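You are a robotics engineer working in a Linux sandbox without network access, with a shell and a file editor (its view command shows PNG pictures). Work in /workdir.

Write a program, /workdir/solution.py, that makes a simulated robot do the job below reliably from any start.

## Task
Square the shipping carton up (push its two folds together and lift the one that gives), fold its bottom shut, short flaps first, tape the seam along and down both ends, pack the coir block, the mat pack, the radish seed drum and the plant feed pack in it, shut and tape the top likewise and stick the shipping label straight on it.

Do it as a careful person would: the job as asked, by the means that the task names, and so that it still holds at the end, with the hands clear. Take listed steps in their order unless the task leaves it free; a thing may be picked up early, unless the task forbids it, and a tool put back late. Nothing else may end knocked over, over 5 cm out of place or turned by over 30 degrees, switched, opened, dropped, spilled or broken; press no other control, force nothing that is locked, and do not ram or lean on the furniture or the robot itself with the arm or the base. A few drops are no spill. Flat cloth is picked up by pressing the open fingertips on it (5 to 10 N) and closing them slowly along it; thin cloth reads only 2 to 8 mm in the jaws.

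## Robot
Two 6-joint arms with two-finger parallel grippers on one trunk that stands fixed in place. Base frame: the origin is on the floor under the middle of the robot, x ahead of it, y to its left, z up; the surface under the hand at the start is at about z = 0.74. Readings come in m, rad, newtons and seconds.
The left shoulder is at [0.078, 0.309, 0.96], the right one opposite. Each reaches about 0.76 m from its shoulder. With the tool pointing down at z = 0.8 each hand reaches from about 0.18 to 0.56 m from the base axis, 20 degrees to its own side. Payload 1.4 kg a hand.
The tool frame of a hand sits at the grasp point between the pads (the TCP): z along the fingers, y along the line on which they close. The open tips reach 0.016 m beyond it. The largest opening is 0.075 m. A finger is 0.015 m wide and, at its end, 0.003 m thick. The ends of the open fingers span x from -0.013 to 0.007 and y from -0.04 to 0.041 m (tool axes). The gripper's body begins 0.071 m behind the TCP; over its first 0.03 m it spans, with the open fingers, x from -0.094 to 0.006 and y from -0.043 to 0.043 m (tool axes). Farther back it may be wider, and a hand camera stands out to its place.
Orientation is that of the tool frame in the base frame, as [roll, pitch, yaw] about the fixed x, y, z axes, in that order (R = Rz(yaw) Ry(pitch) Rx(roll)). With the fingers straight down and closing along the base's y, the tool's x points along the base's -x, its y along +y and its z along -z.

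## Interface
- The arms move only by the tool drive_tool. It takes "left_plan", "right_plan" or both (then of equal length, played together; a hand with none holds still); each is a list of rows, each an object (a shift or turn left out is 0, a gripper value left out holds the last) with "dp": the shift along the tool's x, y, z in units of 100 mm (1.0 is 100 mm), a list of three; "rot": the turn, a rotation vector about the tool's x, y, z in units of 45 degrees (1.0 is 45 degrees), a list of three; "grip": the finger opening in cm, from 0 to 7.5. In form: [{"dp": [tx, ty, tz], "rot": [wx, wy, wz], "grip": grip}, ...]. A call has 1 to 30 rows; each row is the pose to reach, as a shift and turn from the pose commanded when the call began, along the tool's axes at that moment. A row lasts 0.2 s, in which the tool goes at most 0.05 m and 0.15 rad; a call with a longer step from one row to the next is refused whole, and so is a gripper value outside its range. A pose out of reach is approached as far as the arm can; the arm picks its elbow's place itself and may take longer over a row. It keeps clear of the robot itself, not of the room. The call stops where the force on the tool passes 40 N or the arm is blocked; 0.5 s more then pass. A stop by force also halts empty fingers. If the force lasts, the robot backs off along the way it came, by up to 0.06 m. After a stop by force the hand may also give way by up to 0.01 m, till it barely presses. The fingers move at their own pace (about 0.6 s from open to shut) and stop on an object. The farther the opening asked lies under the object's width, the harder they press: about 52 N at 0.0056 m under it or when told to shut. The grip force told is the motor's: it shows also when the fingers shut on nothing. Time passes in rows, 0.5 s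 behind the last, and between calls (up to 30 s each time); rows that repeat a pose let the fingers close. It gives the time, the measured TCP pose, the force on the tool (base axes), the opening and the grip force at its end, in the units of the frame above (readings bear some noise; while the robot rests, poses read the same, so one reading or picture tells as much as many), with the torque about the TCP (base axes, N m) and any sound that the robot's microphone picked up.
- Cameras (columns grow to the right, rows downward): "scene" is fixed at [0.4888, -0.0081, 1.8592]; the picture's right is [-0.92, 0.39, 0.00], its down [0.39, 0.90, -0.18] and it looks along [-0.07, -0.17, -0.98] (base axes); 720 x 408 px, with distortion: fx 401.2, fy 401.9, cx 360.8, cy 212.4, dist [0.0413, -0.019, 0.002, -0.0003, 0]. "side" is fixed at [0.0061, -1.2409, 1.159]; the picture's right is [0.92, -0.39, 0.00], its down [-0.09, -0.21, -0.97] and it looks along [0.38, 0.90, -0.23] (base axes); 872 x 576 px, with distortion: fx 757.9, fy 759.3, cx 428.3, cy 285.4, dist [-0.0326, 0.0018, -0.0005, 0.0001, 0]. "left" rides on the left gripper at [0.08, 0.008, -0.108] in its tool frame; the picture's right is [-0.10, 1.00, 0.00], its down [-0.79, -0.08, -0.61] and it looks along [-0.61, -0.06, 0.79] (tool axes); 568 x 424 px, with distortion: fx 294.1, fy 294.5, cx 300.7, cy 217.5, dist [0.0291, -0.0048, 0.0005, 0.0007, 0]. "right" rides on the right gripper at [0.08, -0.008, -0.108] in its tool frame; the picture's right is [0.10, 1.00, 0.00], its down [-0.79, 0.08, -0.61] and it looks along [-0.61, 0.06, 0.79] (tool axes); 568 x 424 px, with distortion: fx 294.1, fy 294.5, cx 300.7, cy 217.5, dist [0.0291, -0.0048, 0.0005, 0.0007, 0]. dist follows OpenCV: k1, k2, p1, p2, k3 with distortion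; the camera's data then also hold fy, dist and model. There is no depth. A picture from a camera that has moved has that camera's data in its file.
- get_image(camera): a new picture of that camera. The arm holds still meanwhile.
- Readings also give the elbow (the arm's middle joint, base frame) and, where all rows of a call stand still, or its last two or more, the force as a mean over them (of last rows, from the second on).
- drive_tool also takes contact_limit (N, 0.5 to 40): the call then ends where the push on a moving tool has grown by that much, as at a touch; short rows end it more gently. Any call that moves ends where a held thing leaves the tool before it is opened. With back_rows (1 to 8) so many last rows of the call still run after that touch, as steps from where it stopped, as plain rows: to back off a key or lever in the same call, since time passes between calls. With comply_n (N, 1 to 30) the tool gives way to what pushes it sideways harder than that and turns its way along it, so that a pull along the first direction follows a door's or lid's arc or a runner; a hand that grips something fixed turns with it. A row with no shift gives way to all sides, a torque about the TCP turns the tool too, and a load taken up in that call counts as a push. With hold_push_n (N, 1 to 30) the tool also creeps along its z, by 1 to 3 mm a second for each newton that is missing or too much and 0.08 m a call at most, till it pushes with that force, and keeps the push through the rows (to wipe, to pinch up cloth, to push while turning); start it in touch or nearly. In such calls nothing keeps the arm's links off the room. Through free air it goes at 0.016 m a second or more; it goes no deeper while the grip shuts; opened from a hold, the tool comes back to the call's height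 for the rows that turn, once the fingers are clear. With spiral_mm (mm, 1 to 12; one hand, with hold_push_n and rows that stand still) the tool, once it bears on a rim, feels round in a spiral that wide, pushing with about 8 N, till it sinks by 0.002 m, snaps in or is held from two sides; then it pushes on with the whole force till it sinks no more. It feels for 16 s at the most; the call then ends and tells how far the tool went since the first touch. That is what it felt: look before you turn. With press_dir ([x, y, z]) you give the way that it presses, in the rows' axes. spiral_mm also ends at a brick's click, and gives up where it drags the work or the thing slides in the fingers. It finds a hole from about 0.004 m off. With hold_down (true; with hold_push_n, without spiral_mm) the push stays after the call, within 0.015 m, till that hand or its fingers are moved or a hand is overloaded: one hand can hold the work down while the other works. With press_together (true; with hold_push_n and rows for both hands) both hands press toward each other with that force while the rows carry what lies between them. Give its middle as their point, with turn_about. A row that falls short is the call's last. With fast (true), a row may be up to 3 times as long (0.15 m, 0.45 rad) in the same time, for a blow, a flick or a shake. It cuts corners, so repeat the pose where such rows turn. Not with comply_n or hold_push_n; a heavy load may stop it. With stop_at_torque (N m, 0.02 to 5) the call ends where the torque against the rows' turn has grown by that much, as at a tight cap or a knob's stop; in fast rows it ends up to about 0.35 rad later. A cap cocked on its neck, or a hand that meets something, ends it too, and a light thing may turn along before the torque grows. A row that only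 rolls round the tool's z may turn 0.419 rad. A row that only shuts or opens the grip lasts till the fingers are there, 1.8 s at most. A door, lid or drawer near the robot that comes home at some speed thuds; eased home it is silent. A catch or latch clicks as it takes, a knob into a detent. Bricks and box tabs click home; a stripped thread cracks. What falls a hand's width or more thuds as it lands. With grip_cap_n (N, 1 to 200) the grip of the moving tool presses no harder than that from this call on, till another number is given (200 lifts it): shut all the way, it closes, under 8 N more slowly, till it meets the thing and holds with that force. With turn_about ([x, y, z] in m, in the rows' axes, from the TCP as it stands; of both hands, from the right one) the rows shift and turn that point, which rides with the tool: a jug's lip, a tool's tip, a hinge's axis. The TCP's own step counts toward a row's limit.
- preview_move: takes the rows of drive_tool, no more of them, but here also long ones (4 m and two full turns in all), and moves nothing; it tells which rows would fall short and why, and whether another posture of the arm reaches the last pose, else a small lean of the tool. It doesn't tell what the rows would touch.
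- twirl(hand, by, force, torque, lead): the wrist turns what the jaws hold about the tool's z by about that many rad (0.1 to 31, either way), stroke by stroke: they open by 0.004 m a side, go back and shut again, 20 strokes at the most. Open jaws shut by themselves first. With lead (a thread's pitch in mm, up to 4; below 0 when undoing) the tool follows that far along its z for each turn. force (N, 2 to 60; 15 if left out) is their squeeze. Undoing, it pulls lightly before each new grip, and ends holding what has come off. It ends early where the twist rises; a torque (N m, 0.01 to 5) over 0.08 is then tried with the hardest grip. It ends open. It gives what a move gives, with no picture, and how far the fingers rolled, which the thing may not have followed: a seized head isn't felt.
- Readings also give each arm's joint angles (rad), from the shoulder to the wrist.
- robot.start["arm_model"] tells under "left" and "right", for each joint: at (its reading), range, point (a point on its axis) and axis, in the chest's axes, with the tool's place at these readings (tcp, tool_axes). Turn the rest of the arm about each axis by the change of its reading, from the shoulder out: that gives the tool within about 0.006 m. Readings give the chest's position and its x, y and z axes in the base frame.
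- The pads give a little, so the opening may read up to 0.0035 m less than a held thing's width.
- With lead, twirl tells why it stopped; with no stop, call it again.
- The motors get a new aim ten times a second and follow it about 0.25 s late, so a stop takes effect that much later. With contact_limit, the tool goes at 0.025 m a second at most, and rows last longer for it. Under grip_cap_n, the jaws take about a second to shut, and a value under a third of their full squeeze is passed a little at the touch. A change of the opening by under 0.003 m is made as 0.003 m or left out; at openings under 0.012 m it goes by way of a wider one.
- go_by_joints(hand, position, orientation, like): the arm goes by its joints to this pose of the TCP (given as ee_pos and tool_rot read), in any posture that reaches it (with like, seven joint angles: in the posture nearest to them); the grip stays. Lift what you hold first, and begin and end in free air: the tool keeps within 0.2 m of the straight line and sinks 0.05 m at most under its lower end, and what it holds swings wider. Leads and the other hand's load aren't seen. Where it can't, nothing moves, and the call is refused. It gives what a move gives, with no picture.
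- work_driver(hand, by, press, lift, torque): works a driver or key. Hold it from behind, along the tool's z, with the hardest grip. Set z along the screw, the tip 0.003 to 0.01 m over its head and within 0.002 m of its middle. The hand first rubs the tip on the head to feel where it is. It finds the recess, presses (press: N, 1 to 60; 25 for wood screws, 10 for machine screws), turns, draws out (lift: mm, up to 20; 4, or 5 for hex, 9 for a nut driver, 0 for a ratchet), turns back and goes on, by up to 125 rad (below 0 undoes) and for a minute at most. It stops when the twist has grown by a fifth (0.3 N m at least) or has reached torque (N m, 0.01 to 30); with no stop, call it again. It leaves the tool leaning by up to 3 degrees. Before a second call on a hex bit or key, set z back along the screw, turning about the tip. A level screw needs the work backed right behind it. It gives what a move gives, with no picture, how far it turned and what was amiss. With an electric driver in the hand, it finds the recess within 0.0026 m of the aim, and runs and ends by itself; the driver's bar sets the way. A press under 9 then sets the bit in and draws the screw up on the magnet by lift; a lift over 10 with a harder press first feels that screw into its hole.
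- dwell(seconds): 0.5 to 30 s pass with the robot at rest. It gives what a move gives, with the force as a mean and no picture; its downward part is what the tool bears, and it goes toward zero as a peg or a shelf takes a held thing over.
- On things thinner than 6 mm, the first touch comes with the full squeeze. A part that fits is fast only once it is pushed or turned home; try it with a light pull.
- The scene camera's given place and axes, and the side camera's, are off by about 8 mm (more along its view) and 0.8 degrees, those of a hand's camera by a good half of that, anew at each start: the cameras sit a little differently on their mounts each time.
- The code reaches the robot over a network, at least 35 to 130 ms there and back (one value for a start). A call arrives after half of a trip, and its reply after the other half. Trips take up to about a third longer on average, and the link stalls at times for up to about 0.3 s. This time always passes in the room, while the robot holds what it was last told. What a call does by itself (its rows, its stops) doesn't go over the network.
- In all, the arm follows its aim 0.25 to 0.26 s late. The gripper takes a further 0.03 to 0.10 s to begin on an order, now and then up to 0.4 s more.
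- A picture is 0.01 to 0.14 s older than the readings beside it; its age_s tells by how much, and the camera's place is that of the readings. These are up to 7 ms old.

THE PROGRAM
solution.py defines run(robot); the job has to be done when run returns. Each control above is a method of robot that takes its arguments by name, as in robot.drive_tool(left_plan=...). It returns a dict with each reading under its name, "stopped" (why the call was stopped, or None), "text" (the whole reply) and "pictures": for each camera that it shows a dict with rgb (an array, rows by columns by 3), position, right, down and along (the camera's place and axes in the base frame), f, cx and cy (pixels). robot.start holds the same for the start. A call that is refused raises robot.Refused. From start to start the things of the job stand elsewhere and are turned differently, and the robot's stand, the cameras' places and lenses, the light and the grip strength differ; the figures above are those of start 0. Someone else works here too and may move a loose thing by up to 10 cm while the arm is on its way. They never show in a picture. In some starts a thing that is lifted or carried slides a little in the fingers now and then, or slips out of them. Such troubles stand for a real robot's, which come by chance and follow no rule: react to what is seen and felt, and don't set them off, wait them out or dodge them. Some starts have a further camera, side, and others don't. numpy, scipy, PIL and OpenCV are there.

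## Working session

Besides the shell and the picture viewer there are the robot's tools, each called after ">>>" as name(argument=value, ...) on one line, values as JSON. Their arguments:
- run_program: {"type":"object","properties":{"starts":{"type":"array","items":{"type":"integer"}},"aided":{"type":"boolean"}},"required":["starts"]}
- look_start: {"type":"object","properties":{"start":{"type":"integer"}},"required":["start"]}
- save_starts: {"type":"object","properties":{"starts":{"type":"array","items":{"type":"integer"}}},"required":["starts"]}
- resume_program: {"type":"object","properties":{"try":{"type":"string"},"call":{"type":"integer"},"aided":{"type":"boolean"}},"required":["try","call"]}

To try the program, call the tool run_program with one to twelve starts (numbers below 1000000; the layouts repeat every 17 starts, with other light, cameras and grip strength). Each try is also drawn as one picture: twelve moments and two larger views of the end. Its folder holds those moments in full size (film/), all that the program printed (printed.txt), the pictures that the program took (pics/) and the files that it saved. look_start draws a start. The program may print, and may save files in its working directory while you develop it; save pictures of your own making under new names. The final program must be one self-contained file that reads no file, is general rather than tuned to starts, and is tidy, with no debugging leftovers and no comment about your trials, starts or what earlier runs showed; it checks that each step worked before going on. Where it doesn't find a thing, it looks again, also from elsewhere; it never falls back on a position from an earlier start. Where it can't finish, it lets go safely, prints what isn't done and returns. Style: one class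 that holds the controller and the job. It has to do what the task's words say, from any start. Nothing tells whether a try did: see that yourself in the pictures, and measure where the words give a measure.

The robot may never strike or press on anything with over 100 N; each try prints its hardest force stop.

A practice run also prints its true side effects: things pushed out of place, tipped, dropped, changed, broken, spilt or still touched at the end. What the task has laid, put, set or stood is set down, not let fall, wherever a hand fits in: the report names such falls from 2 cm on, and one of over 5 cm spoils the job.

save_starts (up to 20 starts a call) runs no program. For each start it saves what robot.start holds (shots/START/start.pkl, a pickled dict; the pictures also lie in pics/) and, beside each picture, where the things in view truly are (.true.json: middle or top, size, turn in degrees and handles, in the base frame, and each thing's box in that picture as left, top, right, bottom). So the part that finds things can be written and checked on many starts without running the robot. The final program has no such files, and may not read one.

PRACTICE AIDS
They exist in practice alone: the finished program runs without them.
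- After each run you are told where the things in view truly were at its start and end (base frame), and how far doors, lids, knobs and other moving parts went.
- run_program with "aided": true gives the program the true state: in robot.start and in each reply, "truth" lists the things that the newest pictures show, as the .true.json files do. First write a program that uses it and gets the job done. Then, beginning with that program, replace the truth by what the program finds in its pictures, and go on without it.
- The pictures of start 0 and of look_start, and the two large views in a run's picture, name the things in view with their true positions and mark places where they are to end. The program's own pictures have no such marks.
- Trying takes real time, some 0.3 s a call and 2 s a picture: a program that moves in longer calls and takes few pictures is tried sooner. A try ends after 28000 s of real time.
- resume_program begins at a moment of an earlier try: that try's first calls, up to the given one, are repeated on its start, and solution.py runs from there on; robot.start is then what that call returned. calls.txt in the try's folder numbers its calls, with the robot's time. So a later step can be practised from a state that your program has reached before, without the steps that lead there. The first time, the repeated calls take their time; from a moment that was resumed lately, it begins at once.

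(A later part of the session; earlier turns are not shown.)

```bash
cd /workdir && ls runs | tail -30; cat S Q; for r in runs/094*start21* runs/094*start27* runs/094*start39*; do echo $r; grep -E "roll 0.1[4-9]|check tape" $r/log.txt | cut -c1-160; done
```

```text
088_start19
088_start20
088_start22
088_start23
088_start24
088_start29
088_start32
088_start35
088_start8
088_start9
089_start10
090_start10
091_start10
092_start10
093_start101
093_start102
094_start18
094_start21
094_start27
094_start30
094_start31
094_start39
094_start42
094_start43
094_start45
094_start46
094_start49
094_start66
095_start6
096_start6
#!/bin/bash
# S [run] : step-level log of the last (or given) run
d=$(ls -d /workdir/runs/${1:-}* | tail -1); grep -E "^(>>|==|TROUBLE|EXC|DONE|real)|   (carton|confirm|guesses|work|squaring|calibrated|check)|stopped :" $d/log.txt | sed 's/^== \([0-9]*\).*/   =\1/; s/(the readings are from after the stop)//; s/play:[0-9]* //g; s/send:[0-9]* *//g; s/a move was cut short: //' | grep -v "! stopped" | cut -c1-${CUT:-170}
#!/bin/bash
# Q RUN 'from' ['to'] : compact log of one step
d=$(ls -d /workdir/runs/$1* | tail -1); awk -v a="$2" -v b="${3:-^== }" '$0~a{f=1} f{print} f&&$0~b&&$0!~a{exit}' $d/log.txt | grep -v "   spot\|hardest" | sed -E 's/^ +box/ #/; s/ [bt]:0,0,0,0//g; s/^ ([0-9]+) [0-9]+s/\1/; s/\(the readings.*//; s/0\.([0-9])/.\1/g; s/, /,/g' | tr '\n' '~' | sed 's/~ #/ #/g' | tr '~' '\n' | cut -c1-${CUT:-170}
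runs/094_start21
   roll 0.145 [-0.12, 0.001, -0.018] [-0.0, -0.1, -0.1] -12,3,13 
   roll 0.159 [-0.121, 0.0, -0.037] [0.0, -0.1, 0.1] -12,2,13 rip
   roll 0.161 [-0.121, 0.001, -0.038] [0.0, -0.1, 0.1] -12,2,13 
   roll 0.171 [-0.121, 0.002, -0.047] [0.0, -0.2, 0.2] -13,2,13 
   check tape True 38 7.5 riprip ripriprip ripripripripriprip rip
   roll 0.145 [-0.12, 0.006, -0.015] [-0.0, -0.4, -0.3] -9,2,9 rip
   roll 0.159 [-0.121, -0.001, -0.039] [0.0, -0.3, 0.0] -10,2,9 
   roll 0.161 [-0.12, -0.001, -0.039] [0.0, 0.1, 0.2] -10,2,9 
   roll 0.171 [-0.121, 0.0, -0.048] [0.0, 0.1, 0.4] -10,1,9 rip
   check tape True 38 7.5 rip, riprip ripriprip ripripripripriprip rip
runs/094_start27
   roll 0.145 [-0.121, 0.0, -0.014] [-0.0, -0.0, -0.4] -10,3,8 rip
   roll 0.159 [-0.121, -0.002, -0.034] [-0.0, 0.1, -0.4] -12,1,8 rip
   roll 0.161 [-0.12, 0.001, -0.036] [-0.0, -0.1, -0.0] -13,0,8 
   roll 0.171 [-0.121, 0.002, -0.045] [-0.0, -0.2, -0.1] -14,-1,8 rip
   check tape True 38 7.5 riprip ripriprip ripripripripriprip riprip
   roll 0.145 [-0.12, 0.002, -0.018] [-0.0, -0.1, -0.2] -6,4,-6 rip
   roll 0.159 [-0.121, -0.002, -0.036] [0.0, -0.0, 0.0] -6,3,-6 rip
   roll 0.161 [-0.12, -0.0, -0.036] [-0.0, 0.0, -0.0] -7,2,-6 
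   roll 0.171 [-0.121, 0.0, -0.044] [-0.0, -0.0, -0.1] -7,2,-6 rip
   check tape True 38 7.5 , riprip ripriprip ripriprip, ripripriprip riprip
runs/094_start39
   roll 0.145 [-0.115, -0.003, -0.009] [-0.0, 0.2, -0.8] -8,-3,8 rip
   roll 0.159 [-0.116, -0.005, -0.038] [-0.0, 0.6, -0.5] -11,-6,8 rip
   roll 0.161 [-0.12, -0.002, -0.038] [0.0, 0.1, 0.2] -14,-9,8 
   roll 0.171 [-0.121, 0.002, -0.043] [-0.0, -0.0, -0.1] -15,-10,8 
   check tape True 38 7.5 riprip ripripriprip ripripripripriprip riprip
   roll 0.145 [-0.12, 0.006, -0.01] [-0.0, -0.4, -0.7] -7,-2,5 rip
   roll 0.159 [-0.121, -0.005, -0.038] [-0.0, -0.1, -0.4] -9,-4,5 rip
   roll 0.161 [-0.12, -0.002, -0.038] [0.0, 0.2, 0.2] -9,-4,5 
   roll 0.171 [-0.121, 0.001, -0.045] [0.0, 0.1, 0.1] -9,-4,5 rip
   check tape True 38 7.5 rip, riprip ripripriprip ripripripripriprip riprip
```

```bash
cd /workdir && cat src/30_control.py
```

```text
# ---------------------------------------------------------------- the robot and its job

class Packer:
    """The controller of both arms, and the job."""

    def __init__(self, robot):
        self.robot = robot
        self.reading = robot.start
        self.rehearsal = None
        self.arms = {}
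        for hand in SIDE:
            self.arms[hand] = Record(
                q=self.joints(hand), command=self.read_pose(hand), in_step=True, lag=FRICTION_LAG.copy(),
                slack=np.zeros(6), bias=np.zeros(6), error=np.zeros(13), grip=robot.start[hand + "_finger_gap"],
                push=ZERO, contact=TIP, load=None, weight=0.0, weight_at=ZERO, held=np.zeros((0, 4)))
        self.table, self.table_z = None, 0.74
        self.things, self.zones = {}, {}
        self.mounts = {camera: np.zeros(6) for camera in ("left", "right", "scene")}
        self.lenses = {}
        self.first_view = [self.view(camera, robot.start["pictures"][camera]) for camera in self.mounts][-1]
        self.work = self.gun_home = self.missed = self.label = None
        self.heard, self.tape_force, self.nudged = "", 7.5, False
        self.taped, self.fallen, self.packed, self.tries, self.seed = set(), set(), {}, Counter(), 0

    # ------------------------------------------------------------ readings

    def read_pose(self, hand):
        R = Rotation.from_euler("xyz", self.reading[hand + "_tool_rot"]).as_matrix()
        return np.array(self.reading[hand + "_ee_pos"], float), R

    def joints(self, hand):
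        return self.arms[hand].q if self.rehearsal else inverse(*self.read_pose(hand), hand)[0]

    def pose(self, hand):
        """Where the tool is."""
        return Way(*true_forward(self.joints(hand), hand, self.arms[hand].error))

    def tip(self, hand):
        pose = self.pose(hand)
        return pose.p + pose.R @ TIP

    def aim(self, hand):
        """Where the tool was last told to be."""
        arm = self.arms[hand]
        return Way(*true_forward(arm.q, hand, arm.error), arm.grip, arm.push)

    def gap(self, hand):
        return self.arms[hand].grip if self.rehearsal else self.reading[hand + "_finger_gap"]

    # ------------------------------------------------------------ motion

    def spring_offset(self, hand, q, push):
        """How far the soft joints must be driven past q to bear the load and give the push."""
        arm = self.arms[hand]
        torque = joint_torques(q, hand, arm.weight_at, arm.weight * Z) if arm.weight else 0
        return (torque + (joint_torques(q, hand, arm.contact, push) if np.any(push) else 0)) / STIFFNESS

    def move(self, speed=0.12, joints=False, hold=0, **ways):
        """Moves one or both hands through their ways, in straight lines or by the joints."""
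        ways = {hand: way if isinstance(way, list) else [way] for hand, way in ways.items()}
        legs = max(map(len, ways.values()))
        for hand, given in ways.items():
            ways[hand] = [self.aim(hand)]
            for way in given + given[-1:] * (legs - len(given)):
                ways[hand].append(way if way.grip is not None else way._replace(grip=ways[hand][-1].grip))

        def state(hand, at):
            leg, error = min(int(at), legs - 1), self.arms[hand].error
            (a, b), part = ways[hand][leg:leg + 2], at - leg
            if joints:
                q, room = true_inverse(b.p, b.R, hand, error)
                first = true_inverse(a.p, a.R, hand, error)[0] if leg else self.arms[hand].q
                q = first + part * (q - first)
            else:
                q, room = true_inverse(a.p + part * (b.p - a.p), a.R @ spin(part * unspin(a.R.T @ b.R)), hand, error)
            if room < -0.03:
                raise Trouble(f"the {hand} hand cannot reach that far")
            return q, a.grip + part * (b.grip - a.grip), a.push + part * (b.push - a.push)

        if self.rehearsal:
            return self.imagine({hand: [state(hand, leg + 1) for leg in range(legs)] for hand in ways})
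        marks, spans = np.linspace(0, legs, 4 * legs + 1), 0.01
        for hand in ways:
            q = np.array([q + self.spring_offset(hand, q, push) / 2 for q, _, push in (state(hand, m) for m in marks)])
            p, R = forward(q, hand)
            turns = np.maximum(norm(unspin(np.swapaxes(R[:-1], 1, 2) @ R[1:])), np.abs(np.diff(q, axis=0)).max(1) / 1.5)
            spans = np.maximum(spans, np.maximum(norm(np.diff(p, axis=0)) / speed, turns / min(0.62, 0.2 + 3 * speed)))
        times = np.r_[0, np.cumsum(spans)]
        pace = np.r_[0.6, np.ones(max(0, int(np.ceil(times[-1] / 0.2 - 1.6)))), 0.7, 0.3, np.zeros(hold)]
        steps = np.interp(np.cumsum(pace) / pace.sum() * times[-1], times, marks)
        self.play({hand: [state(hand, at) for at in steps] for hand in ways})

    def play(self, states, **options):
        """Drives through rows of (joint angles, grip, push), leading each joint by its friction."""
        if self.rehearsal:
            return self.imagine(states)
        paths = {hand: [] for hand in states}
        for row in zip(*states.values()):
            ends, cuts = {}, 1
            for hand, (q, grip, push) in zip(states, row):
                arm = self.arms[hand]
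                arm.slack = np.clip(arm.slack + np.clip((q - arm.q) / (0.15 * DEG), -1.2, 1.2), -1, 1)
                arm.bias = arm.bias * np.exp(-np.abs(q - arm.q).max() / 0.3)
                lead = q + arm.slack * arm.lag + arm.bias + self.spring_offset(hand, q, push)
                p, R = forward(np.clip(lead, Q_LOW + vec(0, 0, 0.3, 0, 0, 0) + 0.01, Q_HIGH - 0.01), hand)
                p0, R0 = (paths[hand] or [arm.command])[-1][:2]
                turn = unspin(R0.T @ R)
                ends[hand] = p0, R0, p - p0, turn, None if grip == arm.grip and not options else grip
                cuts = max(cuts, int(max(norm(p - p0) / 0.049, norm(turn) / 0.146)) + 1)
                arm.q, arm.grip, arm.push = q, grip, push
            for hand, (p, R, shift, turn, grip) in ends.items():
                paths[hand] += [(p + shift * k / cuts, R @ spin(turn * k / cuts), grip) for k in range(1, cuts + 1)]
        count = max(map(len, paths.values()))
        for chunk in np.array_split(np.arange(count), -(-count // 30)):
            self.send({hand: [path[k] for k in chunk] for hand, path in paths.items()}, options)

    def send(self, paths, options):
        plans = {}
        for hand, path in paths.items():
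            p0, R0 = self.arms[hand].command
            plans[hand + "_plan"] = [
                {"dp": (R0.T @ (p - p0) * 10).tolist(), "rot": (unspin(R0.T @ R) / (45 * DEG)).tolist(),
                 **({} if grip is None else {"grip": float(np.clip(100 * grip, 0, 7.5))})} for p, R, grip in path]
        try:
            self.reading = self.robot.drive_tool(**plans, **options)
        except self.robot.Refused as refusal:
            raise Trouble(f"a move was refused: {refusal}") from None
        self.heard += str(self.reading.get("heard", ""))
        fault = self.reading["stopped"] or next((key for key in self.reading if "out of reach" in key), None)
        for hand, path in paths.items():
            self.arms[hand].command = path[-1][:2]
        if not fault:
            return
        for hand, arm in self.arms.items():
            stopped = hand in paths or f"({hand} hand)" in fault
            arm.in_step = stopped and "measured one" in fault
            if stopped:
                arm.command, arm.q = self.read_pose(hand), self.joints(hand)
                arm.slack, arm.bias, arm.push = np.zeros(6), np.zeros(6), ZERO
        raise Trouble(f"a move was cut short: {fault}")

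    def resync(self, hand):
        """After a stop, makes the robot's commanded pose a known one again. Needs free air."""
        arm = self.arms[hand]
        p, R = forward(arm.q, hand)
        try:
            self.reading = self.robot.go_by_joints(hand=hand, position=p.tolist(), like=np.insert(arm.q, 2, 0).tolist(),
                                                   orientation=Rotation.from_matrix(R).as_euler("xyz").tolist())
        except self.robot.Refused:
            return
        arm.command, arm.in_step = (p, R), not self.reading["stopped"]

    def settle(self, *hands):
        """Takes out what the joints of free hands still lag behind."""
        for hand in hands:
            arm = self.arms[hand]
            miss = arm.q - self.joints(hand)
            way = np.sign(miss) * (np.abs(miss) > 0.12 * DEG)
            arm.bias = arm.bias + miss * (way * arm.slack > 0.9)
            arm.slack = np.where(way != 0, way, arm.slack)
        self.play({hand: [(self.arms[hand].q, self.arms[hand].grip, self.arms[hand].push)] * 2 for hand in hands})

    def shift(self, hand, by, speed=0.12, push=ZERO, grip=None):
        aim = self.aim(hand)
        self.move(speed, **{hand: Way(aim.p + by, aim.R, grip, push)})

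    def set_grip(self, hand, opening, force=200):
        """Opens or shuts the fingers; whether they then hold something is for the caller to check."""
        arm = self.arms[hand]
        with suppress(Trouble):
            self.play({hand: [(arm.q, opening, arm.push)]}, grip_cap_n=force)

    def wait(self, seconds):
        if not self.rehearsal:
            self.reading = self.robot.dwell(seconds=seconds)

    # ------------------------------------------------------------ planning

    def rehearse(self, steps, choice, cost=0.0):
        """Goes through steps in thought, on a table without the goods. Tells how awkward they are and what they sweep."""
        twin = copy(self)
        twin.arms, twin.things = deepcopy(self.arms), {name: thing for name, thing in self.things.items() if name not in GOODS}
        twin.rehearsal = run = Record(room=1, gap=1, apart=1, balls=[], boxes=[], carton=self.things["carton"], choice=choice)
        steps(twin, choice)
        balls = np.vstack(run.balls)
        lack = np.maximum(1 - vec(run.room / 0.13, run.gap / 0.015, run.apart / 0.015), 0)
        return changed(run, cost=cost + 5 * lack @ lack, balls=balls[balls[:, 2] - balls[:, 3] < self.table_z + 0.08])

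    def imagine(self, states):
        run = self.rehearsal
        for hand, rows in states.items():
            arm = self.arms[hand]
            q = np.array([row[0] for row in rows])
            arm.q, arm.grip, arm.push = rows[-1]
            balls = self.balls(hand, q)
            run.room = min(run.room, true_inverse(*true_forward(q, hand, arm.error), hand, arm.error)[1].min())
            run.gap = min(run.gap, self.clearance(hand, balls, ignore=("table", "carton", "gun", "arm")).min())
            run.balls.append(balls.reshape(-1, 4))
        run.apart = min(run.apart, ball_gap(self.balls("left"), self.balls("right")))
        self.imagine_carton()

    def imagine_carton(self):
        run, carton = self.rehearsal, self.things["carton"]
        if carton is run.carton:
            return
        run.carton, boxes = carton, solid(carton)
        points = np.vstack([lattice(box, 5) for box in boxes])
        run.gap = min(run.gap, self.inside_table(carton.p) - 0.05 - 0.03 * abs(carton.R[2, 1]) + max(points[:, 2].min() - self.table_z, 0),
                      *[box_distance(points, box).min() for box in ROBOT_BODY + solid(self.things["feeder"]) + solid(self.things["leaflet"])])
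        run.boxes += boxes

    def note(self, name, *stages):
        """Keeps track of the poses that a thing goes through."""
        for stage in stages:
            self.things[name] = stage
            if self.rehearsal:
                self.imagine_carton()

    def zone_gap(self, points):
        """How far points are from what the steps to come will sweep."""
        gap = np.ones(points.shape[:-1])
        for zone in self.zones.values():
            for box in zone.boxes:
                gap = np.minimum(gap, box_distance(points, box))
            for ball in zone.balls:
                gap = np.minimum(gap, norm(points - ball[:3]) - ball[3])
        return gap

    def free_room(self, points, ignore):
        boxes = [box for name, thing in self.things.items() if name not in ignore for box in solid(thing)]
        return np.min([self.inside_table(points), *[box_distance(points, box) for box in boxes]], 0)

    def inside_table(self, points):
        return (TABLE / 2 - np.abs((points - self.table.p) @ self.table.R)[..., :2]).min(-1)

    def balls(self, hand, q=None, grip=None):
        """Balls that fill an arm and what it holds; those of the fingers and of the held thing come last."""
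        arm = self.arms[hand]
        local = link_balls(hand, self.gap(hand) if grip is None else grip)
        local[-1] = np.vstack([local[-1], arm.held])
        parts = []
        q = inverse(*true_forward(arm.q if q is None else q, hand, arm.error), hand)[0]
        for (origin, R), part in zip(links(q, hand), local):
            centres = origin[..., None, :] + part[:, :3] @ np.swapaxes(R, -1, -2)
            parts.append(np.concatenate([centres, np.broadcast_to(part[:, 3:], centres[..., :1].shape)], -1))
        return np.concatenate(parts, -2)

    def clearance(self, hand, balls, touch=(), ignore=(), extra=()):
        """Gap to the surroundings. The fingers and what they hold may meet the things named in touch."""
        centres, radii = balls[..., :3], balls[..., 3]
        blunt = balls.shape[-2] - FINGER_BALLS - len(self.arms[hand].held)
        gaps = [(box_distance(centres[..., 5:, :], box) - radii[..., 5:]).min(-1) - 0.005 for box in ROBOT_BODY]
        if "table" not in ignore:
            gaps.append((centres[..., 2] - radii - self.table_z)[..., :blunt if "table" in touch else None].min(-1) + 0.005)
        solids = [(box, name in touch) for name, thing in self.things.items() if name not in ignore
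                  for box in solid(thing)] + [(box, True) for box in extra]
        for box, touched in solids:
            some = slice(5, blunt if touched else None)
            gaps.append((box_distance(centres[..., some, :], box) - radii[..., some]).min(-1))
        if "arm" not in ignore:
            gaps.append(ball_gap(balls, self.balls(OTHER[hand])) - 0.01)
        return np.min(gaps, 0)

    def rate(self, hand, p, R, grip=0.0, cost=0.0, touch=(), ignore=(), extra=None, ample=0.03, spare=0.3):
        """Costs of candidate runs of tool poses (candidates by steps); extra holds further boxes for each step."""
        p, R = np.broadcast_to(p, R.shape[:-1]), R
        q, room = true_inverse(p, R, hand, self.arms[hand].error)
        room = room.min(1) - (np.abs(np.diff(q, axis=1)).max((1, 2), initial=0) > 1.5)
        cost = cost + 4 * np.maximum(1 - room / spare, 0) ** 2
        keep = np.flatnonzero(room > 0.03)
        if not len(keep):
            raise Trouble(f"no pose of the {hand} hand reaches there")
        keep = keep[np.argsort(cost[keep])[:min(600, 2000 // q.shape[1])]]
        balls = self.balls(hand, q[keep], grip)
        if extra is None:
            gap = self.clearance(hand, balls, touch, ignore).min(1)
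        else:
            gap = np.min([self.clearance(hand, balls[:, k], touch, ignore, more) for k, more in enumerate(extra)], 0)
        cost = cost[keep] + 6 * np.maximum(1 - gap / ample, 0) ** 2
        return [Record(index=keep[k], cost=cost[k], gap=gap[k], room=room[keep[k]], balls=balls[k],
                       ways=[Way(*pose) for pose in zip(p[keep[k]], R[keep[k]])]) for k in np.argsort(cost)[:60]]

    def easer(self, hand, ways, pitches, skews=(0,), tilts=(0,)):
        """A function that turns poses about the fingertips, as little as the arm needs to get through the given ones."""
        skew, tilt, pitch = grid(skews, tilts, pitches)
        before, after = rot(Z, skew), rot(X, tilt) @ rot(Y, pitch)
        R = before[:, None] @ np.array([way.R for way in ways]) @ after[:, None]
        k = self.rate(hand, np.array([way.p + way.R @ TIP for way in ways]) - R @ TIP, R, ways[0].grip,
                      (skew ** 2 + tilt ** 2 + pitch ** 2 / 2) / 20 ** 2, ignore=("table", "carton", "arm"), ample=0.02, spare=0.2)[0].index
        return lambda way: by_tip(way.p + way.R @ TIP, before[k] @ way.R @ after[k], way.grip, way.push)

    def route(self, hand, goal, grip):
        """Joint angles on a clear way to the goal."""
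        start, random = self.arms[hand].q, np.random.default_rng(self.seed)
        ends = self.clearance(hand, self.balls(hand, np.array([start, goal]), grip))

        def clear(q, want):
            need = np.minimum(*(gap - 0.004 + want * norm(q - end) for gap, end in zip(ends, (start, goal))))
            return self.clearance(hand, self.balls(hand, q, grip)) > np.minimum(need, want)

        def passable(a, b, want):
            return clear(np.linspace(a, b, 4 + int(np.abs(b - a).max() / 0.07)), want).all()

        for want in (0.03, 0.02, 0.008):
            if passable(start, goal, want):
                return [goal]
            vias = start + random.uniform(-0.4, 1.4, (500, 1)).clip(0, 1) * (goal - start)
            vias = vias + random.uniform(0.08, 0.6, (500, 1)) * random.normal(vec(0, -0.9, 0, 0, 0, 0), 0.8, (500, 6))
            vias = np.clip(vias, Q_LOW + vec(0.1, 0.1, 0.5, 0.1, 0.1, 0.1), Q_HIGH - 0.1)
            p, R = forward(vias, hand)
            vias = vias[(p[:, 0] > 0.05) & (np.abs(p[:, 1]) < 0.75) & (p[:, 2] < 1.35) & (norm(inverse(p, R, hand)[0] - vias) < 0.01)]
            nodes = np.vstack([start, goal, vias[clear(vias, want)][:150]])
            lengths, checked = norm((nodes[:, None] - nodes) * vec(1, 1, 1, 0.7, 0.7, 0.7)) + 0.2, set()
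            for _ in range(400):
                before, path = dijkstra(lengths, indices=1, return_predecessors=True)[1], [0]
                while path[-1] > 1 or len(path) == 1:
                    path.append(before[path[-1]])
                if path[-1] < 0:
                    break
                for a, b in sorted(set(zip(path, path[1:])) - checked, key=min):
                    if not passable(nodes[a], nodes[b], want):
                        lengths[a, b] = lengths[b, a] = np.inf
                        break
                    checked.add((a, b))
                else:
                    return list(nodes[path[1:]])
        raise Trouble(f"no clear way for the {hand} hand")

    def travel(self, **goals):
        """Brings one hand, or one after the other, through free air to a pose."""
        for hand, goal in goals.items():
            arm = self.arms[hand]
            q, room = true_inverse(goal.p, goal.R, hand, arm.error)
            if room < 0:
                raise Trouble(f"the {hand} hand cannot reach that far")
            if not arm.in_step:
                self.resync(hand)
            route = [q] if self.rehearsal else self.route(hand, q, max(self.gap(hand), goal.grip or 0))
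            ways = [Way(*true_forward(via, hand, arm.error)) for via in route[:-1]] + [goal]
            self.move(0.21, joints=True, **{hand: ways})

    def make_way(self, hand, balls):
        if ball_gap(self.balls(hand), balls).min() < 0.08:
            self.stow(hand, outward=20)

    def stow(self, *hands, outward=75):
        """Folds arms away to their sides."""
        for hand in hands:
            q = vec(-outward * DEG, -0.35, 2.0, 0.9, np.pi / 2, 0)
            if np.abs(q - self.arms[hand].q).max() > 0.05:
                self.travel(**{hand: Way(*true_forward(q, hand, self.arms[hand].error))})
```

```bash
cd /workdir && cat src/60_carton.py
```

```text
    # ------------------------------------------------------------ squaring and turning the carton

    def lay_out(self, goal):
        """Slides the lying carton toward a goal: by pressing on it or, if it has opened, by a flap. A wide turn waits till it is there."""
        carton, parts, runs = self.things["carton"], vec(0, 0, 0.25, 0.5, 0.75, 1, 1), {}
        if carton.angle > 15:
            return self.carry_carton(-1 if carton.R[0, 1] > 0 else 1, goal.p[:2], heading(goal.R[:, 0]), upright=False)
        turn = wrap(heading(goal.R[:, 0]) - heading(carton.R[:, 0]))
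        turn *= abs(turn) < 70 or norm(goal.p - carton.p) < 0.1
        places, bulge = carton.p + parts[:, None] * (goal.p - carton.p), WIDTH / 2 * sin(max(carton.angle - 2, 0))
        above = vec(0.035 + bulge, *[-bulge] * 5, 0.035 + bulge)
        for hand, side in SIDE.items():
            tips = places + 0.1 * side * rot(Z, (parts - 0.5) * turn)[..., 1] + (0.007 + above)[:, None] * Z
            outward, (tilt, roll) = heading(tips - arm_foot(hand)), grid(range(0, 86, 5), range(-90, 91, 45))
            R = leaning(outward, tilt[:, None], outward + roll[:, None])
            runs[hand] = self.rate(hand, tips - R @ TIP, R, 0.0, ((tilt - 15) / 40) ** 2 + (roll / 90) ** 2,
                                   ("table",), ("carton", "arm"), spare=0.15)[0].ways
        self.travel(**{hand: run[0]._replace(grip=0.0) for hand, run in runs.items()})
        self.confirm("carton", *SIDE)
        self.move(0.05, **{hand: [run[1], run[1]._replace(push=-9 * Z)] for hand, run in runs.items()})
        self.move(0.06, **{hand: [b._replace(push=3 * unit(b.p - a.p) - 9 * Z) for a, b in zip(run[1:], run[2:-1])]
                           for hand, run in runs.items()})
        self.move(0.06, **{hand: run[-2:] + [self.raised(hand, run[-1], 0.03)] for hand, run in runs.items()})
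        self.note("carton", *[changed(carton, p=p, R=rot(Z, part * turn) @ carton.R) for p, part in zip(places, parts) if part])

    def square_up(self, keen=True):
        """Pushes the two folds together, lifts the one that gives, and bends the creases far enough to stay square.

        The fold gives most easily to a fingertip at the very crease (keen); the finger's flank needs more force, but less aim.
        """
        carton = self.things["carton"]
        u, yaw, first = carton.R[:, 0], heading(carton.R[:, 0]), float(carton.angle) if carton.angle > 5 else 2
        stopper, lifter = ("left", "right") if yaw < 0 else ("right", "left")
        fold = vec(*carton.p[:2], self.table_z + CARD) - ((LENGTH + WIDTH * cos(first)) / 2 + 0.01) * u
        roll, rest, rise, start = wrap(yaw + 90, 180), fold - 0.003 * u, 0.001 if keen else -0.003, max(first, 30)

        def corner(angle):
            return fold + (LENGTH + WIDTH * cos(angle)) * u + WIDTH * sin(angle) * Z

        def opened(angle):
            return changed(carton, angle=angle, p=(fold + corner(angle)) / 2)

        def stop(angle, push=ZERO, off=ZERO):
            return by_tip(rest + off, leaning(yaw, 30 + angle / 7, roll), 0.0, push)

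        def astride(angle, push=ZERO, off=ZERO):
            """One finger lies on the back wall, the other pushes the corner."""
            tilt = np.interp(angle, (10, 45, 110, 150), (12, 26, 28, 15))
            R, drop = leaning(yaw, -tilt, roll) @ rot(Y, -min(angle / 3, 15)), 0.06 * sin(tilt)
            beyond = max(-drop * sin(tilt) / cos(tilt), (CARD - (drop - CARD) * cos(angle)) / sin(angle))
            point = corner(angle) + (beyond - 0.03 * cos(tilt)) * u + (CARD - drop / 2) * Z - TIP_RADIUS * R[:, 2]
            return by_tip(point + off, R, 0.06, push)

        def beside(angle, push=ZERO, off=ZERO):
            R = leaning(yaw, -22 if keen else 3, roll) @ rot(Y, -min(angle / 3, 15))
            return by_tip(corner(angle) + (0.003 + angle / 15000) * u + (rise - angle / 15000) * Z + off, R, 0.0, push)

        def go(speed, stops=(), lifts=(), hold=0):
            ways = {stopper: list(map(ease_stop, stops)), lifter: list(map(ease_lift, lifts))}
            self.move(speed, hold=hold, **{hand: some for hand, some in ways.items() if some})

        def bend(hold, angles, down=0.0, speed=0.05):
            forces = [np.clip(280 / angle, 4, 26) * unit(fold - corner(angle)) for angle in angles]
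            go(speed, [stop(angle, -0.9 * (f @ u) * u - 4 * Z) for angle, f in zip(angles, forces)],
               [hold(angle, f - down * angle / 100 * Z) for angle, f in zip(angles, forces)])

        ease_stop = self.easer(stopper, [stop(2, off=0.05 * Z), stop(104)], range(-25, 1, 5))
        ease_lift = self.easer(lifter, [beside(2, off=0.05 * Z + 0.025 * u), beside(90), astride(90), astride(136)], range(-15, 1, 5))
        self.travel(**{stopper: ease_stop(stop(first, off=0.05 * (Z - sin(first) * u))),
                       lifter: ease_lift(beside(first, off=0.05 * Z + 0.025 * u) if first < start else astride(start, off=0.04 * (u + Z)))})
        self.confirm("carton", *SIDE)
        go(0.05, [stop(first, off=0.008 * Z)])
        for sink in (0.004, 0.003, 0.002):
            rest = self.tip(stopper) - sink * Z
            go(0.05, [stop(first, -4 * Z)])
        if keen and first < 5:
            go(0.05, lifts=[beside(2, -force * Z, 0.025 * u - force / 1500 * Z) for force in (0, 4.5)])
            height = self.tip(lifter)[2] + 0.0095
            rise = height - corner(2)[2]
            for off in np.linspace(0.024, 0.004, 6):
                go(0.04, lifts=[beside(2, off=off * u)])
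                rise += 0.7 * (height - self.tip(lifter)[2])
        elif first < start:
            go(0.05, lifts=[beside(first - 1, off=0.025 * u)])
        fold += ((rest - fold) @ u + 0.003) * u
        if first < start:
            go(0.04, [stop(first, 4 * u - 5 * Z)], [beside(first), beside(first, -9 * u)])
            if (self.pose(lifter).p - self.aim(lifter).p) @ u < -0.015:
                raise Trouble("the fingers have missed the fold")
            bend(beside, [first])
            bend(beside, [max(first, 11)], speed=0.02)
            bend(beside, [angle for angle in (15, 20, 30, 45, 60, 75, 90, 104) if angle > first])
            self.wait(6)
            go(0.1, [stop(2, -2 * Z)], [beside(angle, off=off * u) for angle, off in ((90, 0), (75, 0), (60, 0), (45, 0.003), (35, 0.03))])
            go(0.1, lifts=[beside(35, off=0.03 * u + 0.07 * Z), astride(55, off=0.03 * (u + Z))], hold=2)
        go(0.06, lifts=[astride(start + 8, off=0.022 * u), astride(start, off=0.014 * u)])
        bend(astride, np.linspace(start, 100, 7), 4)
        go(0.1, [stop(60, off=0.05 * Z - 0.025 * u)])
        self.note("carton", *map(opened, (30, 50, 110)))
        self.stow(stopper, outward=35)
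        go(0.05, lifts=[astride(angle, -u - 5 * Z) for angle in (112, 124, 136)])
        self.wait(15)
        go(0.06, lifts=[astride(angle, off=off * (u + Z)) for angle, off in ((130, 0), (110, 0.003), (95, 0.006), (85, 0.012), (80, 0.04))])
        self.note("carton", *map(opened, (135, 85)))

    def carry_carton(self, end, spot, yaw, upright=True):
        """Takes the carton by a long flap of one end and stands it, with that end up, at a spot or as nearly so as a hand can."""
        carton = self.things["carton"]
        opening, plates = end * carton.R[:, 1], carton_plates(carton)
        points = np.vstack([lattice(plate) for plate in plates.values()])
        axis, tip = unit(np.cross(opening, Z)), upright * np.arccos(min(opening[2], 1)) / DEG

        def plan(choice):
            (ease, hand, wall, turn), stages = choice, []
            shift, turn = spot + 0.03 * ease * unit(arm_foot(hand)[:2] - spot) - carton.p[:2], turn + SIDE[hand] * min(30 * ease, 40)
            lifts = vec(0, 0.01, 0.015, 0.015, 0.012, 0, -0.002) + tip / 90 * vec(0, 0.008, 0.015, 0.03, 0.03, 0, 0)
            sags = vec(0, 5, 6, 6, 6, 5, 0) + tip / 90 * vec(13, 7, 3, 2, 1, 1, 0)
            for raised, part, lift, sag in zip((0, 0.3, 0.62, 0.85, 1, 1, 1), (0, 0.1, 0.3, 0.6, 1, 1, 1), lifts, sags):
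                R = rot(Z, part * turn) @ rot(axis, raised * tip) @ carton.R
                glide = raised ** 4 * max(lift - 0.012, 0) * unit(R @ plates[wall].centre)
                p = vec(*carton.p[:2] + part * shift - glide[:2], self.table_z + lift - (points @ R[2]).min())
                stages.append(changed(carton, p=p, R=R, flaps=carton.flaps | {(wall, end): carton.flaps.get((wall, end), 0) - sag}))
            flaps = [placed([carton_plates(stage)[wall, end]], stage.p, stage.R)[0] for stage in stages[:1] + stages + stages[-1:]]
            pitch, flip = (a[:, None] for a in grid(range(-25, 71, 5), (0, 180)))
            slant, aside = -end * cos(flip) * pitch, cos(flip) * np.interp(pitch, (25, 50, 70), (0, 0.03, 0.022))
            along = FLAP / 2 + vec(0.035, *[-0.017] * len(stages), 0.03)
            axes = np.array([flap.axes for flap in flaps])
            p = np.array([flap.centre for flap in flaps]) + apply(axes, end * along[:, None] * Y + aside[..., None] * X)
            p[:, :2] += carton.p - stages[0].p - tip / 9000 * Z
            best = self.rate(hand, p, axes @ rot(Z, slant) @ rot(X, 90 * end) @ rot(Z, flip), 0.04,
                             (slant[:, 0] / 50) ** 2 + abs(turn) / 180 + ease * (1.5 if tip > 45 else 6), ignore=("carton", "arm"))[0]
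            return changed(best, hand=hand, stages=stages)

        grasps = list(product(SIDE, [wall for wall in LONG if carton.R[2] @ plates[wall].centre > -0.03],
                              wrap(yaw - heading(carton.R[:, 0]) + vec(0, 180))))
        best = cheapest(lambda ease: cheapest(plan, [(ease, *grasp) for grasp in grasps]), (0, 1, 3), 2.5)
        log('   carry', best.hand, best.index // 2 * 5 - 25, best.index % 2, best.cost, best.room, best.gap, best.stages[-1].p)
        hand, (before, first, *ways, after) = best.hand, best.ways
        self.make_way(OTHER[hand], best.balls)
        self.travel(**{hand: before._replace(grip=0.04)})
        self.confirm("carton", hand)
        self.move(0.06, **{hand: first})
        self.set_grip(hand, 0)
        if self.gap(hand) < 0.001 and not self.rehearsal:
            raise Trouble("the flap is not in the fingers")
        for way in ways[:-2]:
            self.move(0.1, **{hand: way})
        self.note("carton", *best.stages)
        self.move(0.04, **{hand: ways[-2:]})
        self.set_grip(hand, 0.04)
        self.move(**{hand: after})

    def tumble(self, work, turn=90, twist=0):
        """Squeezes the carton between its long walls and sets it at the work's spot, turned about the line between the hands.

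        Two fingertips of the right hand drive it, the left hand is the pivot. They hold only if they stand nearly square on the card.
        """
        carton, parts = self.things["carton"], vec(0, 0, 0, 0.22, 0.5, 0.78, 1, 1, 1)
        yaw, late = wrap(heading(carton.R[:, 2]) - 45, 180) - 45, vec(0, 0, 0, 0.04, 0.12, 0.3, 0.6, 1, 1)
        frames = rot(Z, yaw + parts * ((150 * work.spot[1] - 14 if turn else work.yaw) - yaw))
        turned, across = frames @ rot(Y, parts * turn) @ frames[0].T @ carton.R, frames[..., 1]
        points = np.vstack([lattice(plate) for plate in carton_plates(carton).values()])
        lows = (turned @ points.T)[:, 2].min(1) - vec(0, 0, *[0.02] * 5, -0.002, -0.002)
        spot = work.spot + turn / 90 * max(-0.4 * work.spot[1] - 0.012, 0) * frames[-1, :2, 0]
        middles = np.c_[carton.p[:2] + parts[:, None] * (spot - carton.p[:2]), self.table_z - lows]
        axles, reach = middles + 0.012 * turned[..., 1], (WIDTH / 2 + CARD + TIP_RADIUS + vec(0.025, *[0] * 7, 0.025)[:, None]) * across
        limits = {"ignore": ("carton", "arm"), "ample": 0.025, "spare": 0.25}
        start, first, last = (a[:, None] for a in grid(range(50, 91, 5), range(6, 27, 2), range(10, 31, 4)))
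        R = frames @ rot(Y, start + parts * turn) @ rot(X, twist - 90) @ rot(Y, first + (last - first) * late)
        drive = self.rate("right", axles - reach - R @ TIP, R, 0.075, ((first / 14) ** 5 + (last / 18 - 1) ** 2)[:, 0], **limits)[0]
        way, tilt, roll, dip = (a[:, None] for a in grid(range(-90, -40, 10), range(40, 90, 10), range(0, 360, 15), (0, 15)))
        R = leaning(way, tilt - dip * late, roll)
        effort, R = (4 * R[:, 0, 1, 1]) ** 2 + (3 * R[:, 0, 1, 0] + 0.6) ** 2 + dip[:, 0] / 60, frames @ R
        pivot = self.rate("left", axles + reach - R @ TIP, R, 0.0, effort, **limits)[0]
        log('turn', start[drive.index], first[drive.index], last[drive.index], drive.room, drive.gap, -across[0] @ pivot.ways[0].R, dip[pivot.index], pivot.room, pivot.gap)

        def ways(begin, end, force=0.0):
            return {hand: [Way(way.p, way.R, grip, -force * out) for way, out in zip(plan.ways, SIDE[hand] * across)][begin:end]
                    for hand, plan, grip in (("left", pivot, 0.0), ("right", drive, 0.075))}

        self.travel(**{hand: way for hand, (way,) in ways(0, 1).items()})
        self.confirm("carton", *SIDE)
        self.settle(*SIDE)
        for speed, *stage in (0.04, 1, 2, 12), (0.08, 2, 5, 12), (0.08, 5, 7, 12), (0.05, 7, 8, 12), (0.04, 7, 8), (0.06, 8, 9):
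            self.move(speed, **ways(*stage))
        self.note("carton", *[changed(carton, p=p + 0.002 * Z, R=R) for p, R in zip(middles[1:-1], turned[1:-1])])

    # ------------------------------------------------------------ folding

    def lid(self):
        """The upper face of the standing carton: its middle, and axes along the seam (away), to its left and up."""
        carton = self.things["carton"]
        yaw = wrap(heading(carton.R[:, 0]) + 45, 180) - 45
        p, R = carton.p + (HEIGHT + CARD) / 2 * Z, rot(Z, yaw)
        return Record(p=p, R=R, yaw=yaw, end=1 if carton.R[2, 1] > 0 else -1, at=lambda *local: p + R @ vec(*local))

    def wall_toward(self, way):
        carton = self.things["carton"]
        return max(WALLS, key=lambda wall: way @ carton.R @ carton_plates(carton)[wall].axes[:, 2])

    def with_flap(self, wall, angle):
        carton = self.things["carton"]
        return changed(carton, flaps={**carton.flaps, (wall, self.lid().end): angle})

    def on_flap(self, wall, angle, radius=0.055, off=0.0):
        """Where a fingertip is that touches a flap folded by angle, and the way that it pushes."""
        carton, end = self.with_flap(wall, angle), self.lid().end
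        flap = placed([carton_plates(carton)[wall, end]], carton.p, carton.R)[0]
        return flap.centre + flap.axes @ vec(0, end * (radius - FLAP / 2), 0.006 + off), -flap.axes[:, 2]

    def fold_pair(self, walls, starts, deepest, force, way_at):
        """Both hands lead opposite flaps round their creases in step, pushing as hard as the card needs."""
        angles = starts
        for stroke in range(14):
            targets, ways, lags = np.minimum(np.maximum(angles, starts) + (22 if stroke else 12), deepest), {}, []
            for hand, wall, start, angle, target in zip(SIDE, walls, starts, angles, targets):
                push = force * min((target - start) / 25, 1) * self.on_flap(wall, (angle + 2 * target) / 3)[1]
                ways[hand] = way_at(hand, target)._replace(push=push)
            self.move(0.05, **ways)
            for hand, wall, target in zip(SIDE, walls, targets):
                hinge, inward = self.on_flap(wall, 0, 0, -0.006)
                arm = self.on_flap(wall, target)[0] + self.pose(hand).p - ways[hand].p - hinge
                lags.append(target - np.arctan2(arm @ inward, arm[2]) / DEG - 6)
            angles, force = targets - np.mean(lags), np.clip(force + np.clip(np.mean(lags) / 10, -1, 1.5), 2, 16)
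            log('   fold', np.round(targets - lags), force)
            if np.ptp(lags) > 30 or angles.max() > deepest + 25:
                raise Trouble("a hand has lost its flap")
            if angles.min() > deepest - max(5, 2.5 * (force - 7)):
                return
        raise Trouble("the flaps do not fold")

    def fold_flaps(self):
        """Folds the flaps on the left and right and holds them there a while, since the card springs back.

        Each flap starts between open jaws, where the outer pad pushes it without sliding.
        """
        walls = {hand: self.wall_toward(side * Y) for hand, side in SIDE.items()}
        short = walls["left"] in SHORT
        deepest, seconds = (146, 15) if short else (92, 10)
        starts = {hand: self.things["carton"].flaps.get((wall, self.lid().end), 0) for hand, wall in walls.items()}

        def plain(hand, angle, off=0.0, up=0.0):
            inward, side = heading(self.on_flap(walls[hand], 0)[1]), SIDE[hand]
            tilt = np.interp(angle, (100, 150), (18, 3)) if short else np.interp(angle, (15, 50), (18, 48))
            grip = np.interp(angle, (92, 110) if short else (64, 86), (0.04, 0)) * (up < 0.05)
            R = leaning(inward, tilt, inward + 90 * side) @ rot(Y, angle / 12 - 22)
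            apart = ZERO if short else 0.015 * min(angle / 45, 1) * rot(Z, inward - 90)[:, 0]
            point = self.on_flap(walls[hand], angle, np.interp(angle, (90, 146), (0.06, 0.054)), off - 0.003)[0]
            return by_tip(point + up * Z - grip / 2 * side * R[:, 1] + apart, R, grip)

        def way_at(hand, *where):
            return eased[hand](plain(hand, *where))

        eased = {hand: self.easer(hand, [plain(hand, 0, 0.015, 0.045), plain(hand, 50), plain(hand, deepest), plain(hand, deepest / 3, 0, 0.05)],
                                  range(-25, 16, 5), range(-20, 21, 10), range(-10, 11, 5)) for hand in SIDE}
        self.travel(**{hand: way_at(hand, start, 0.015, 0.045) for hand, start in starts.items()})
        self.confirm("carton", *SIDE)
        self.move(0.06, **{hand: way_at(hand, start, 0.015) for hand, start in starts.items()})
        self.fold_pair(walls.values(), vec(*starts.values()), deepest, 4.5 if short else 6.5, way_at)
        self.wait(seconds)
        self.move(0.08, **{hand: [way_at(hand, 0.7 * deepest)._replace(grip=0.0), way_at(hand, deepest / 3, 0, 0.05)] for hand in SIDE})
        for wall in walls.values():
            self.things["carton"] = changed(self.with_flap(wall, 0.6 * deepest), angle=88)

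    def spread_flaps(self):
        """Bends the long flaps back from within, since they bar the short ones if they lean inward."""
        carton, ways = self.things["carton"], {}
        for hand, side in SIDE.items():
            wall = max(LONG, key=lambda wall: self.on_flap(wall, 0)[1] @ vec(-side, -side, 0))
            start = carton.flaps[wall, self.lid().end]
            tips = np.array([self.on_flap(wall, angle, 0.06, off)[0] + up * Z for angle, off, up in
                             ((start, -0.026, 0.045), (start, -0.026, 0), (-16 - start / 4, -0.012, 0), (0, -0.02, 0), (0, -0.02, 0.045))])
            tilt, roll = grid(range(15, 50, 10), range(0, 360, 15))
            R = leaning(-90 * side, tilt[:, None], roll[:, None] + 0 * tips[:, 0])
            ways[hand] = self.rate(hand, tips - R @ TIP, R, 0.0, ((tilt - 35) / 20) ** 2 + sin(roll + 90 * side) ** 2, ("carton",))[0].ways
            ways[hand][2] = ways[hand][2]._replace(push=-3 * self.on_flap(wall, 0)[1])
            self.travel(**{hand: ways[hand][0]._replace(grip=0.0)})
        self.confirm("carton", *SIDE)
        self.move(0.05, **{hand: run[1:3] for hand, run in ways.items()})
        self.wait(8)
        self.move(0.06, **{hand: run[3:] for hand, run in ways.items()})
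        for wall in LONG:
            self.things["carton"] = self.with_flap(wall, 0)

    def hold_flaps(self):
        """The left hand presses both long flaps down, one finger on each."""
        lid, carton = self.lid(), self.things["carton"]
        walls = [self.wall_toward(side * lid.R[:, 1]) for side in (1, -1)]
        start = min(np.mean([carton.flaps[wall, lid.end] for wall in walls]), 60)

        def way_at(angle, force, up=0.0):
            a, b = (self.on_flap(wall, angle, 0.058)[0] for wall in walls)
            return by_tip((a + b) / 2 - 0.03 * lid.R[:, 0] + up * Z, lid.R @ leaning(0, 25, 0), min(norm(a - b) - 0.004, 0.075), -force * Z)

        ways = [way_at(start, 0, 0.03)._replace(grip=0.075)] + [way_at(start + part * (90 - start), 20 * part) for part in np.linspace(0, 1, 4)]
        above, *ways = map(self.easer("left", ways, range(-40, 11, 5), range(-20, 21, 10), range(-10, 11, 5)), ways)
        self.travel(left=above)
        self.confirm("carton", "left")
        self.sight_roller()
        self.move(0.04, left=ways)
        self.things["carton"] = changed(carton, flaps=carton.flaps | {(wall, lid.end): 90 for wall in WALLS})
```

```bash
cd /workdir && cat ed.py all21 && python3 - <<'E'
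from ed import *
sub('''        self.roll_tape(0.161, 0.171)
        whole = all("rip" in sounds and "snap" not in sounds for sounds in heard)
        end, self.heard = tape_track(0.171)[0], ""
''','''        for last in (0.171, 0.181):
            if self.roll_tape(last - 0.01, last):
                break
        whole = all("rip" in sounds and "snap" not in sounds for sounds in heard)
        end, self.heard = tape_track(last)[0], ""
''')
E
grep -h "   work" runs/094*/log.txt | cut -c1-200; cat drycls.py | head -60
```

```text
import glob
def sub(old,new,n=1):
    F=[f for f in glob.glob('/workdir/src/*.py')+['/workdir/dev.py'] if old in open(f).read()]
    c=sum(open(f).read().count(old) for f in F)
    if c!=n: print('!!! MATCHES',c,old[:70]); return
    for f in F: t=open(f).read(); open(f,'w').write(t.replace(old,new))
def put(name,new):
    """replaces a whole def"""
    import re
    for f in glob.glob('/workdir/src/*.py'):
        t=open(f).read(); m=re.search(r'^( *)def '+name+r'\(.*\n((\1 .*)?\n)*',t,re.M)
        if m:
            old=m.group(0).rstrip('\n'); new=new.strip('\n')
            open(f,'w').write(t.replace(old,new) if new else t.replace(m.group(0),'')); return
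    print('!!! NO DEF',name)
#!/bin/bash
# dry-runs all arrangements
export OMP_NUM_THREADS=1 OPENBLAS_NUM_THREADS=1
export SOL=/tmp/drysol.py; cat src/[0-8]*.py dev.py $@ > $SOL; (./dry.py 0,2,4,6,8,10,12,14,16,28,35 > /tmp/o1 2>&1 & ./dry.py 1,3,5,7,9,11,13,15,23,32 > /tmp/o2 2>&1; wait); sort -n /tmp/o1 /tmp/o2 | grep -v "^While\|^The carton" | sed 's/real [0-9]* //; s/work_on:[0-9]* //g; s/do_job:[0-9]* //' | cut -c1-${CUT:-230}
for n in $(seq 0 16) 23 28 32 35; do grep ^NEAR /tmp/dry/$n/log.txt | python3 -c "
import sys
o={}
for l in sys.stdin:
    _,w,d=l.split(' ',2)
    for k,v in eval(d).items():
        k=w.split(':')[0]+'/'+k; o[k]=min(o.get(k,9),v)
if o: print($n,*[f'{k}={v}' for k,v in o.items()])"; done
   work [0.425, -0.03] -24.0 0.787 0.119 0.017 0.009 {'c': (0.017, 88, '425,-30,865'), 'r': 'lr tumble:1461', 'a': 'lr fold_pair:1495'}
   work [0.425, -0.03] -24.0 1.073 0.097 0.018 0.009 {'c': (0.041, 88, '425,-30,862'), 'r': 'lr tumble:1461', 'a': 'lr fold_pair:1495', 'g': 'rl guide_gun:1648'}
   work [0.425, -0.03] -24.0 0.842 0.113 0.018 0.009 {'c': (0.098, 88, '425,-30,870'), 'r': 'lr tumble:1461', 'a': 'lr fold_pair:1495', 'g': 'rl guide_gun:1648'}
   work [0.425, -0.03] -24.0 0.873 0.11 0.018 0.009 {'c': (0.147, 88, '425,-30,857'), 'r': 'lr tumble:1461', 'a': 'lr fold_pair:1495', 'g': 'rl guide_gun:1648'}
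   work [0.425, -0.03] -24.0 0.786 0.119 0.018 0.009 {'c': (0.079, 88, '426,-29,890'), 'r': 'lr tumble:1461', 'a': 'lr fold_pair:1495', 'g': 'rl guide_gun:1648'}
   work [0.425, -0.03] -24.0 0.919 0.106 0.018 0.009 {'c': (0.109, 88, '425,-30,864'), 'r': 'lr tumble:1461', 'a': 'lr fold_pair:1495', 'g': 'rl guide_gun:1648'}
   work [0.425, 0.03] -17.0 0.996 0.114 0.012 0.009 {'c': (0.128, 88, '425,30,863'), 'r': 'lr tumble:1461', 'a': 'lr fold_pair:1495', 'g': 'rl guide_gun:1648'}
   work [0.425, -0.03] -24.0 1.658 0.135 0.009 0.009 {'c': (0.009, 88, '425,-30,875'), 'r': 'lr tumble:1461', 'a': 'lr fold_pair:1495'}
   work [0.44, -0.03] -24.0 0.969 0.111 0.013 0.009 {'c': (0.013, 88, '440,-30,873'), 'r': 'r tumble:1457', 'a': 'lr fold_pair:1495'}
   work [0.425, -0.03] -24.0 1.0 0.101 0.018 0.009 {'c': (0.103, 88, '425,-30,865'), 'r': 'lr tumble:1461', 'a': 'lr fold_pair:1495', 'g': 'rl guide_gun:1648'}
   work [0.44, -0.12] -33.0 1.099 0.096 0.018 0.009 {'c': (0.025, 88, '440,-120,871'), 'r': 'lr tumble:1461', 'a': 'lr fold_pair:1495', 'g': 'lr tumble:1461'}
   work [0.425, -0.03] -24.0 1.584 0.101 0.01 0.009 {'c': (0.01, 88, '425,-30,858'), 'r': 'lr tumble:1461', 'a': 'lr fold_pair:1495'}
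class Dry(Dev):
    """no vision: everything is where it is believed to be"""
    def survey(s):
        s.table_z,th=pickle.load(open('/workdir/scenes.pk','rb'))[s.robot.r.n]; s.things=dict(th); s.table=s.things.pop('table'); s.stow(*SIDE)
        for h in SIDE: s.survey_poses(h,12)
    def observe(s,before):
        for hand in sorted(SIDE, key=lambda hand: s.aim(hand).p[2]): s.watch(hand)
        s.label=s.tries["sticking the label on"]
    def confirm(s,name,*h): return s.things[name]
    def grasp(s,hand,name,hold,width,force=200): s._w=width; super().grasp(hand,name,hold,width,force); s._w=0
    def set_grip(s,hand,opening,force=200):
        super().set_grip(hand,opening,force)
        if opening==0 and not s.rehearsal: s.reading[hand+'_finger_gap']=s.robot.r.st[hand+'_finger_gap']=getattr(s,"_w",0) or 0.003
    def joints(s,hand): return s.arms[hand].q if len(s.arms)==2 else super().joints(hand)
    def box(s): pass
    def sight_roller(s): s.rehearsal or s.travel(right=s.gun_at((0.145, 0, 0.06), 12))
    def send(s,*a): super().send(*a); s.heard='rip'
```

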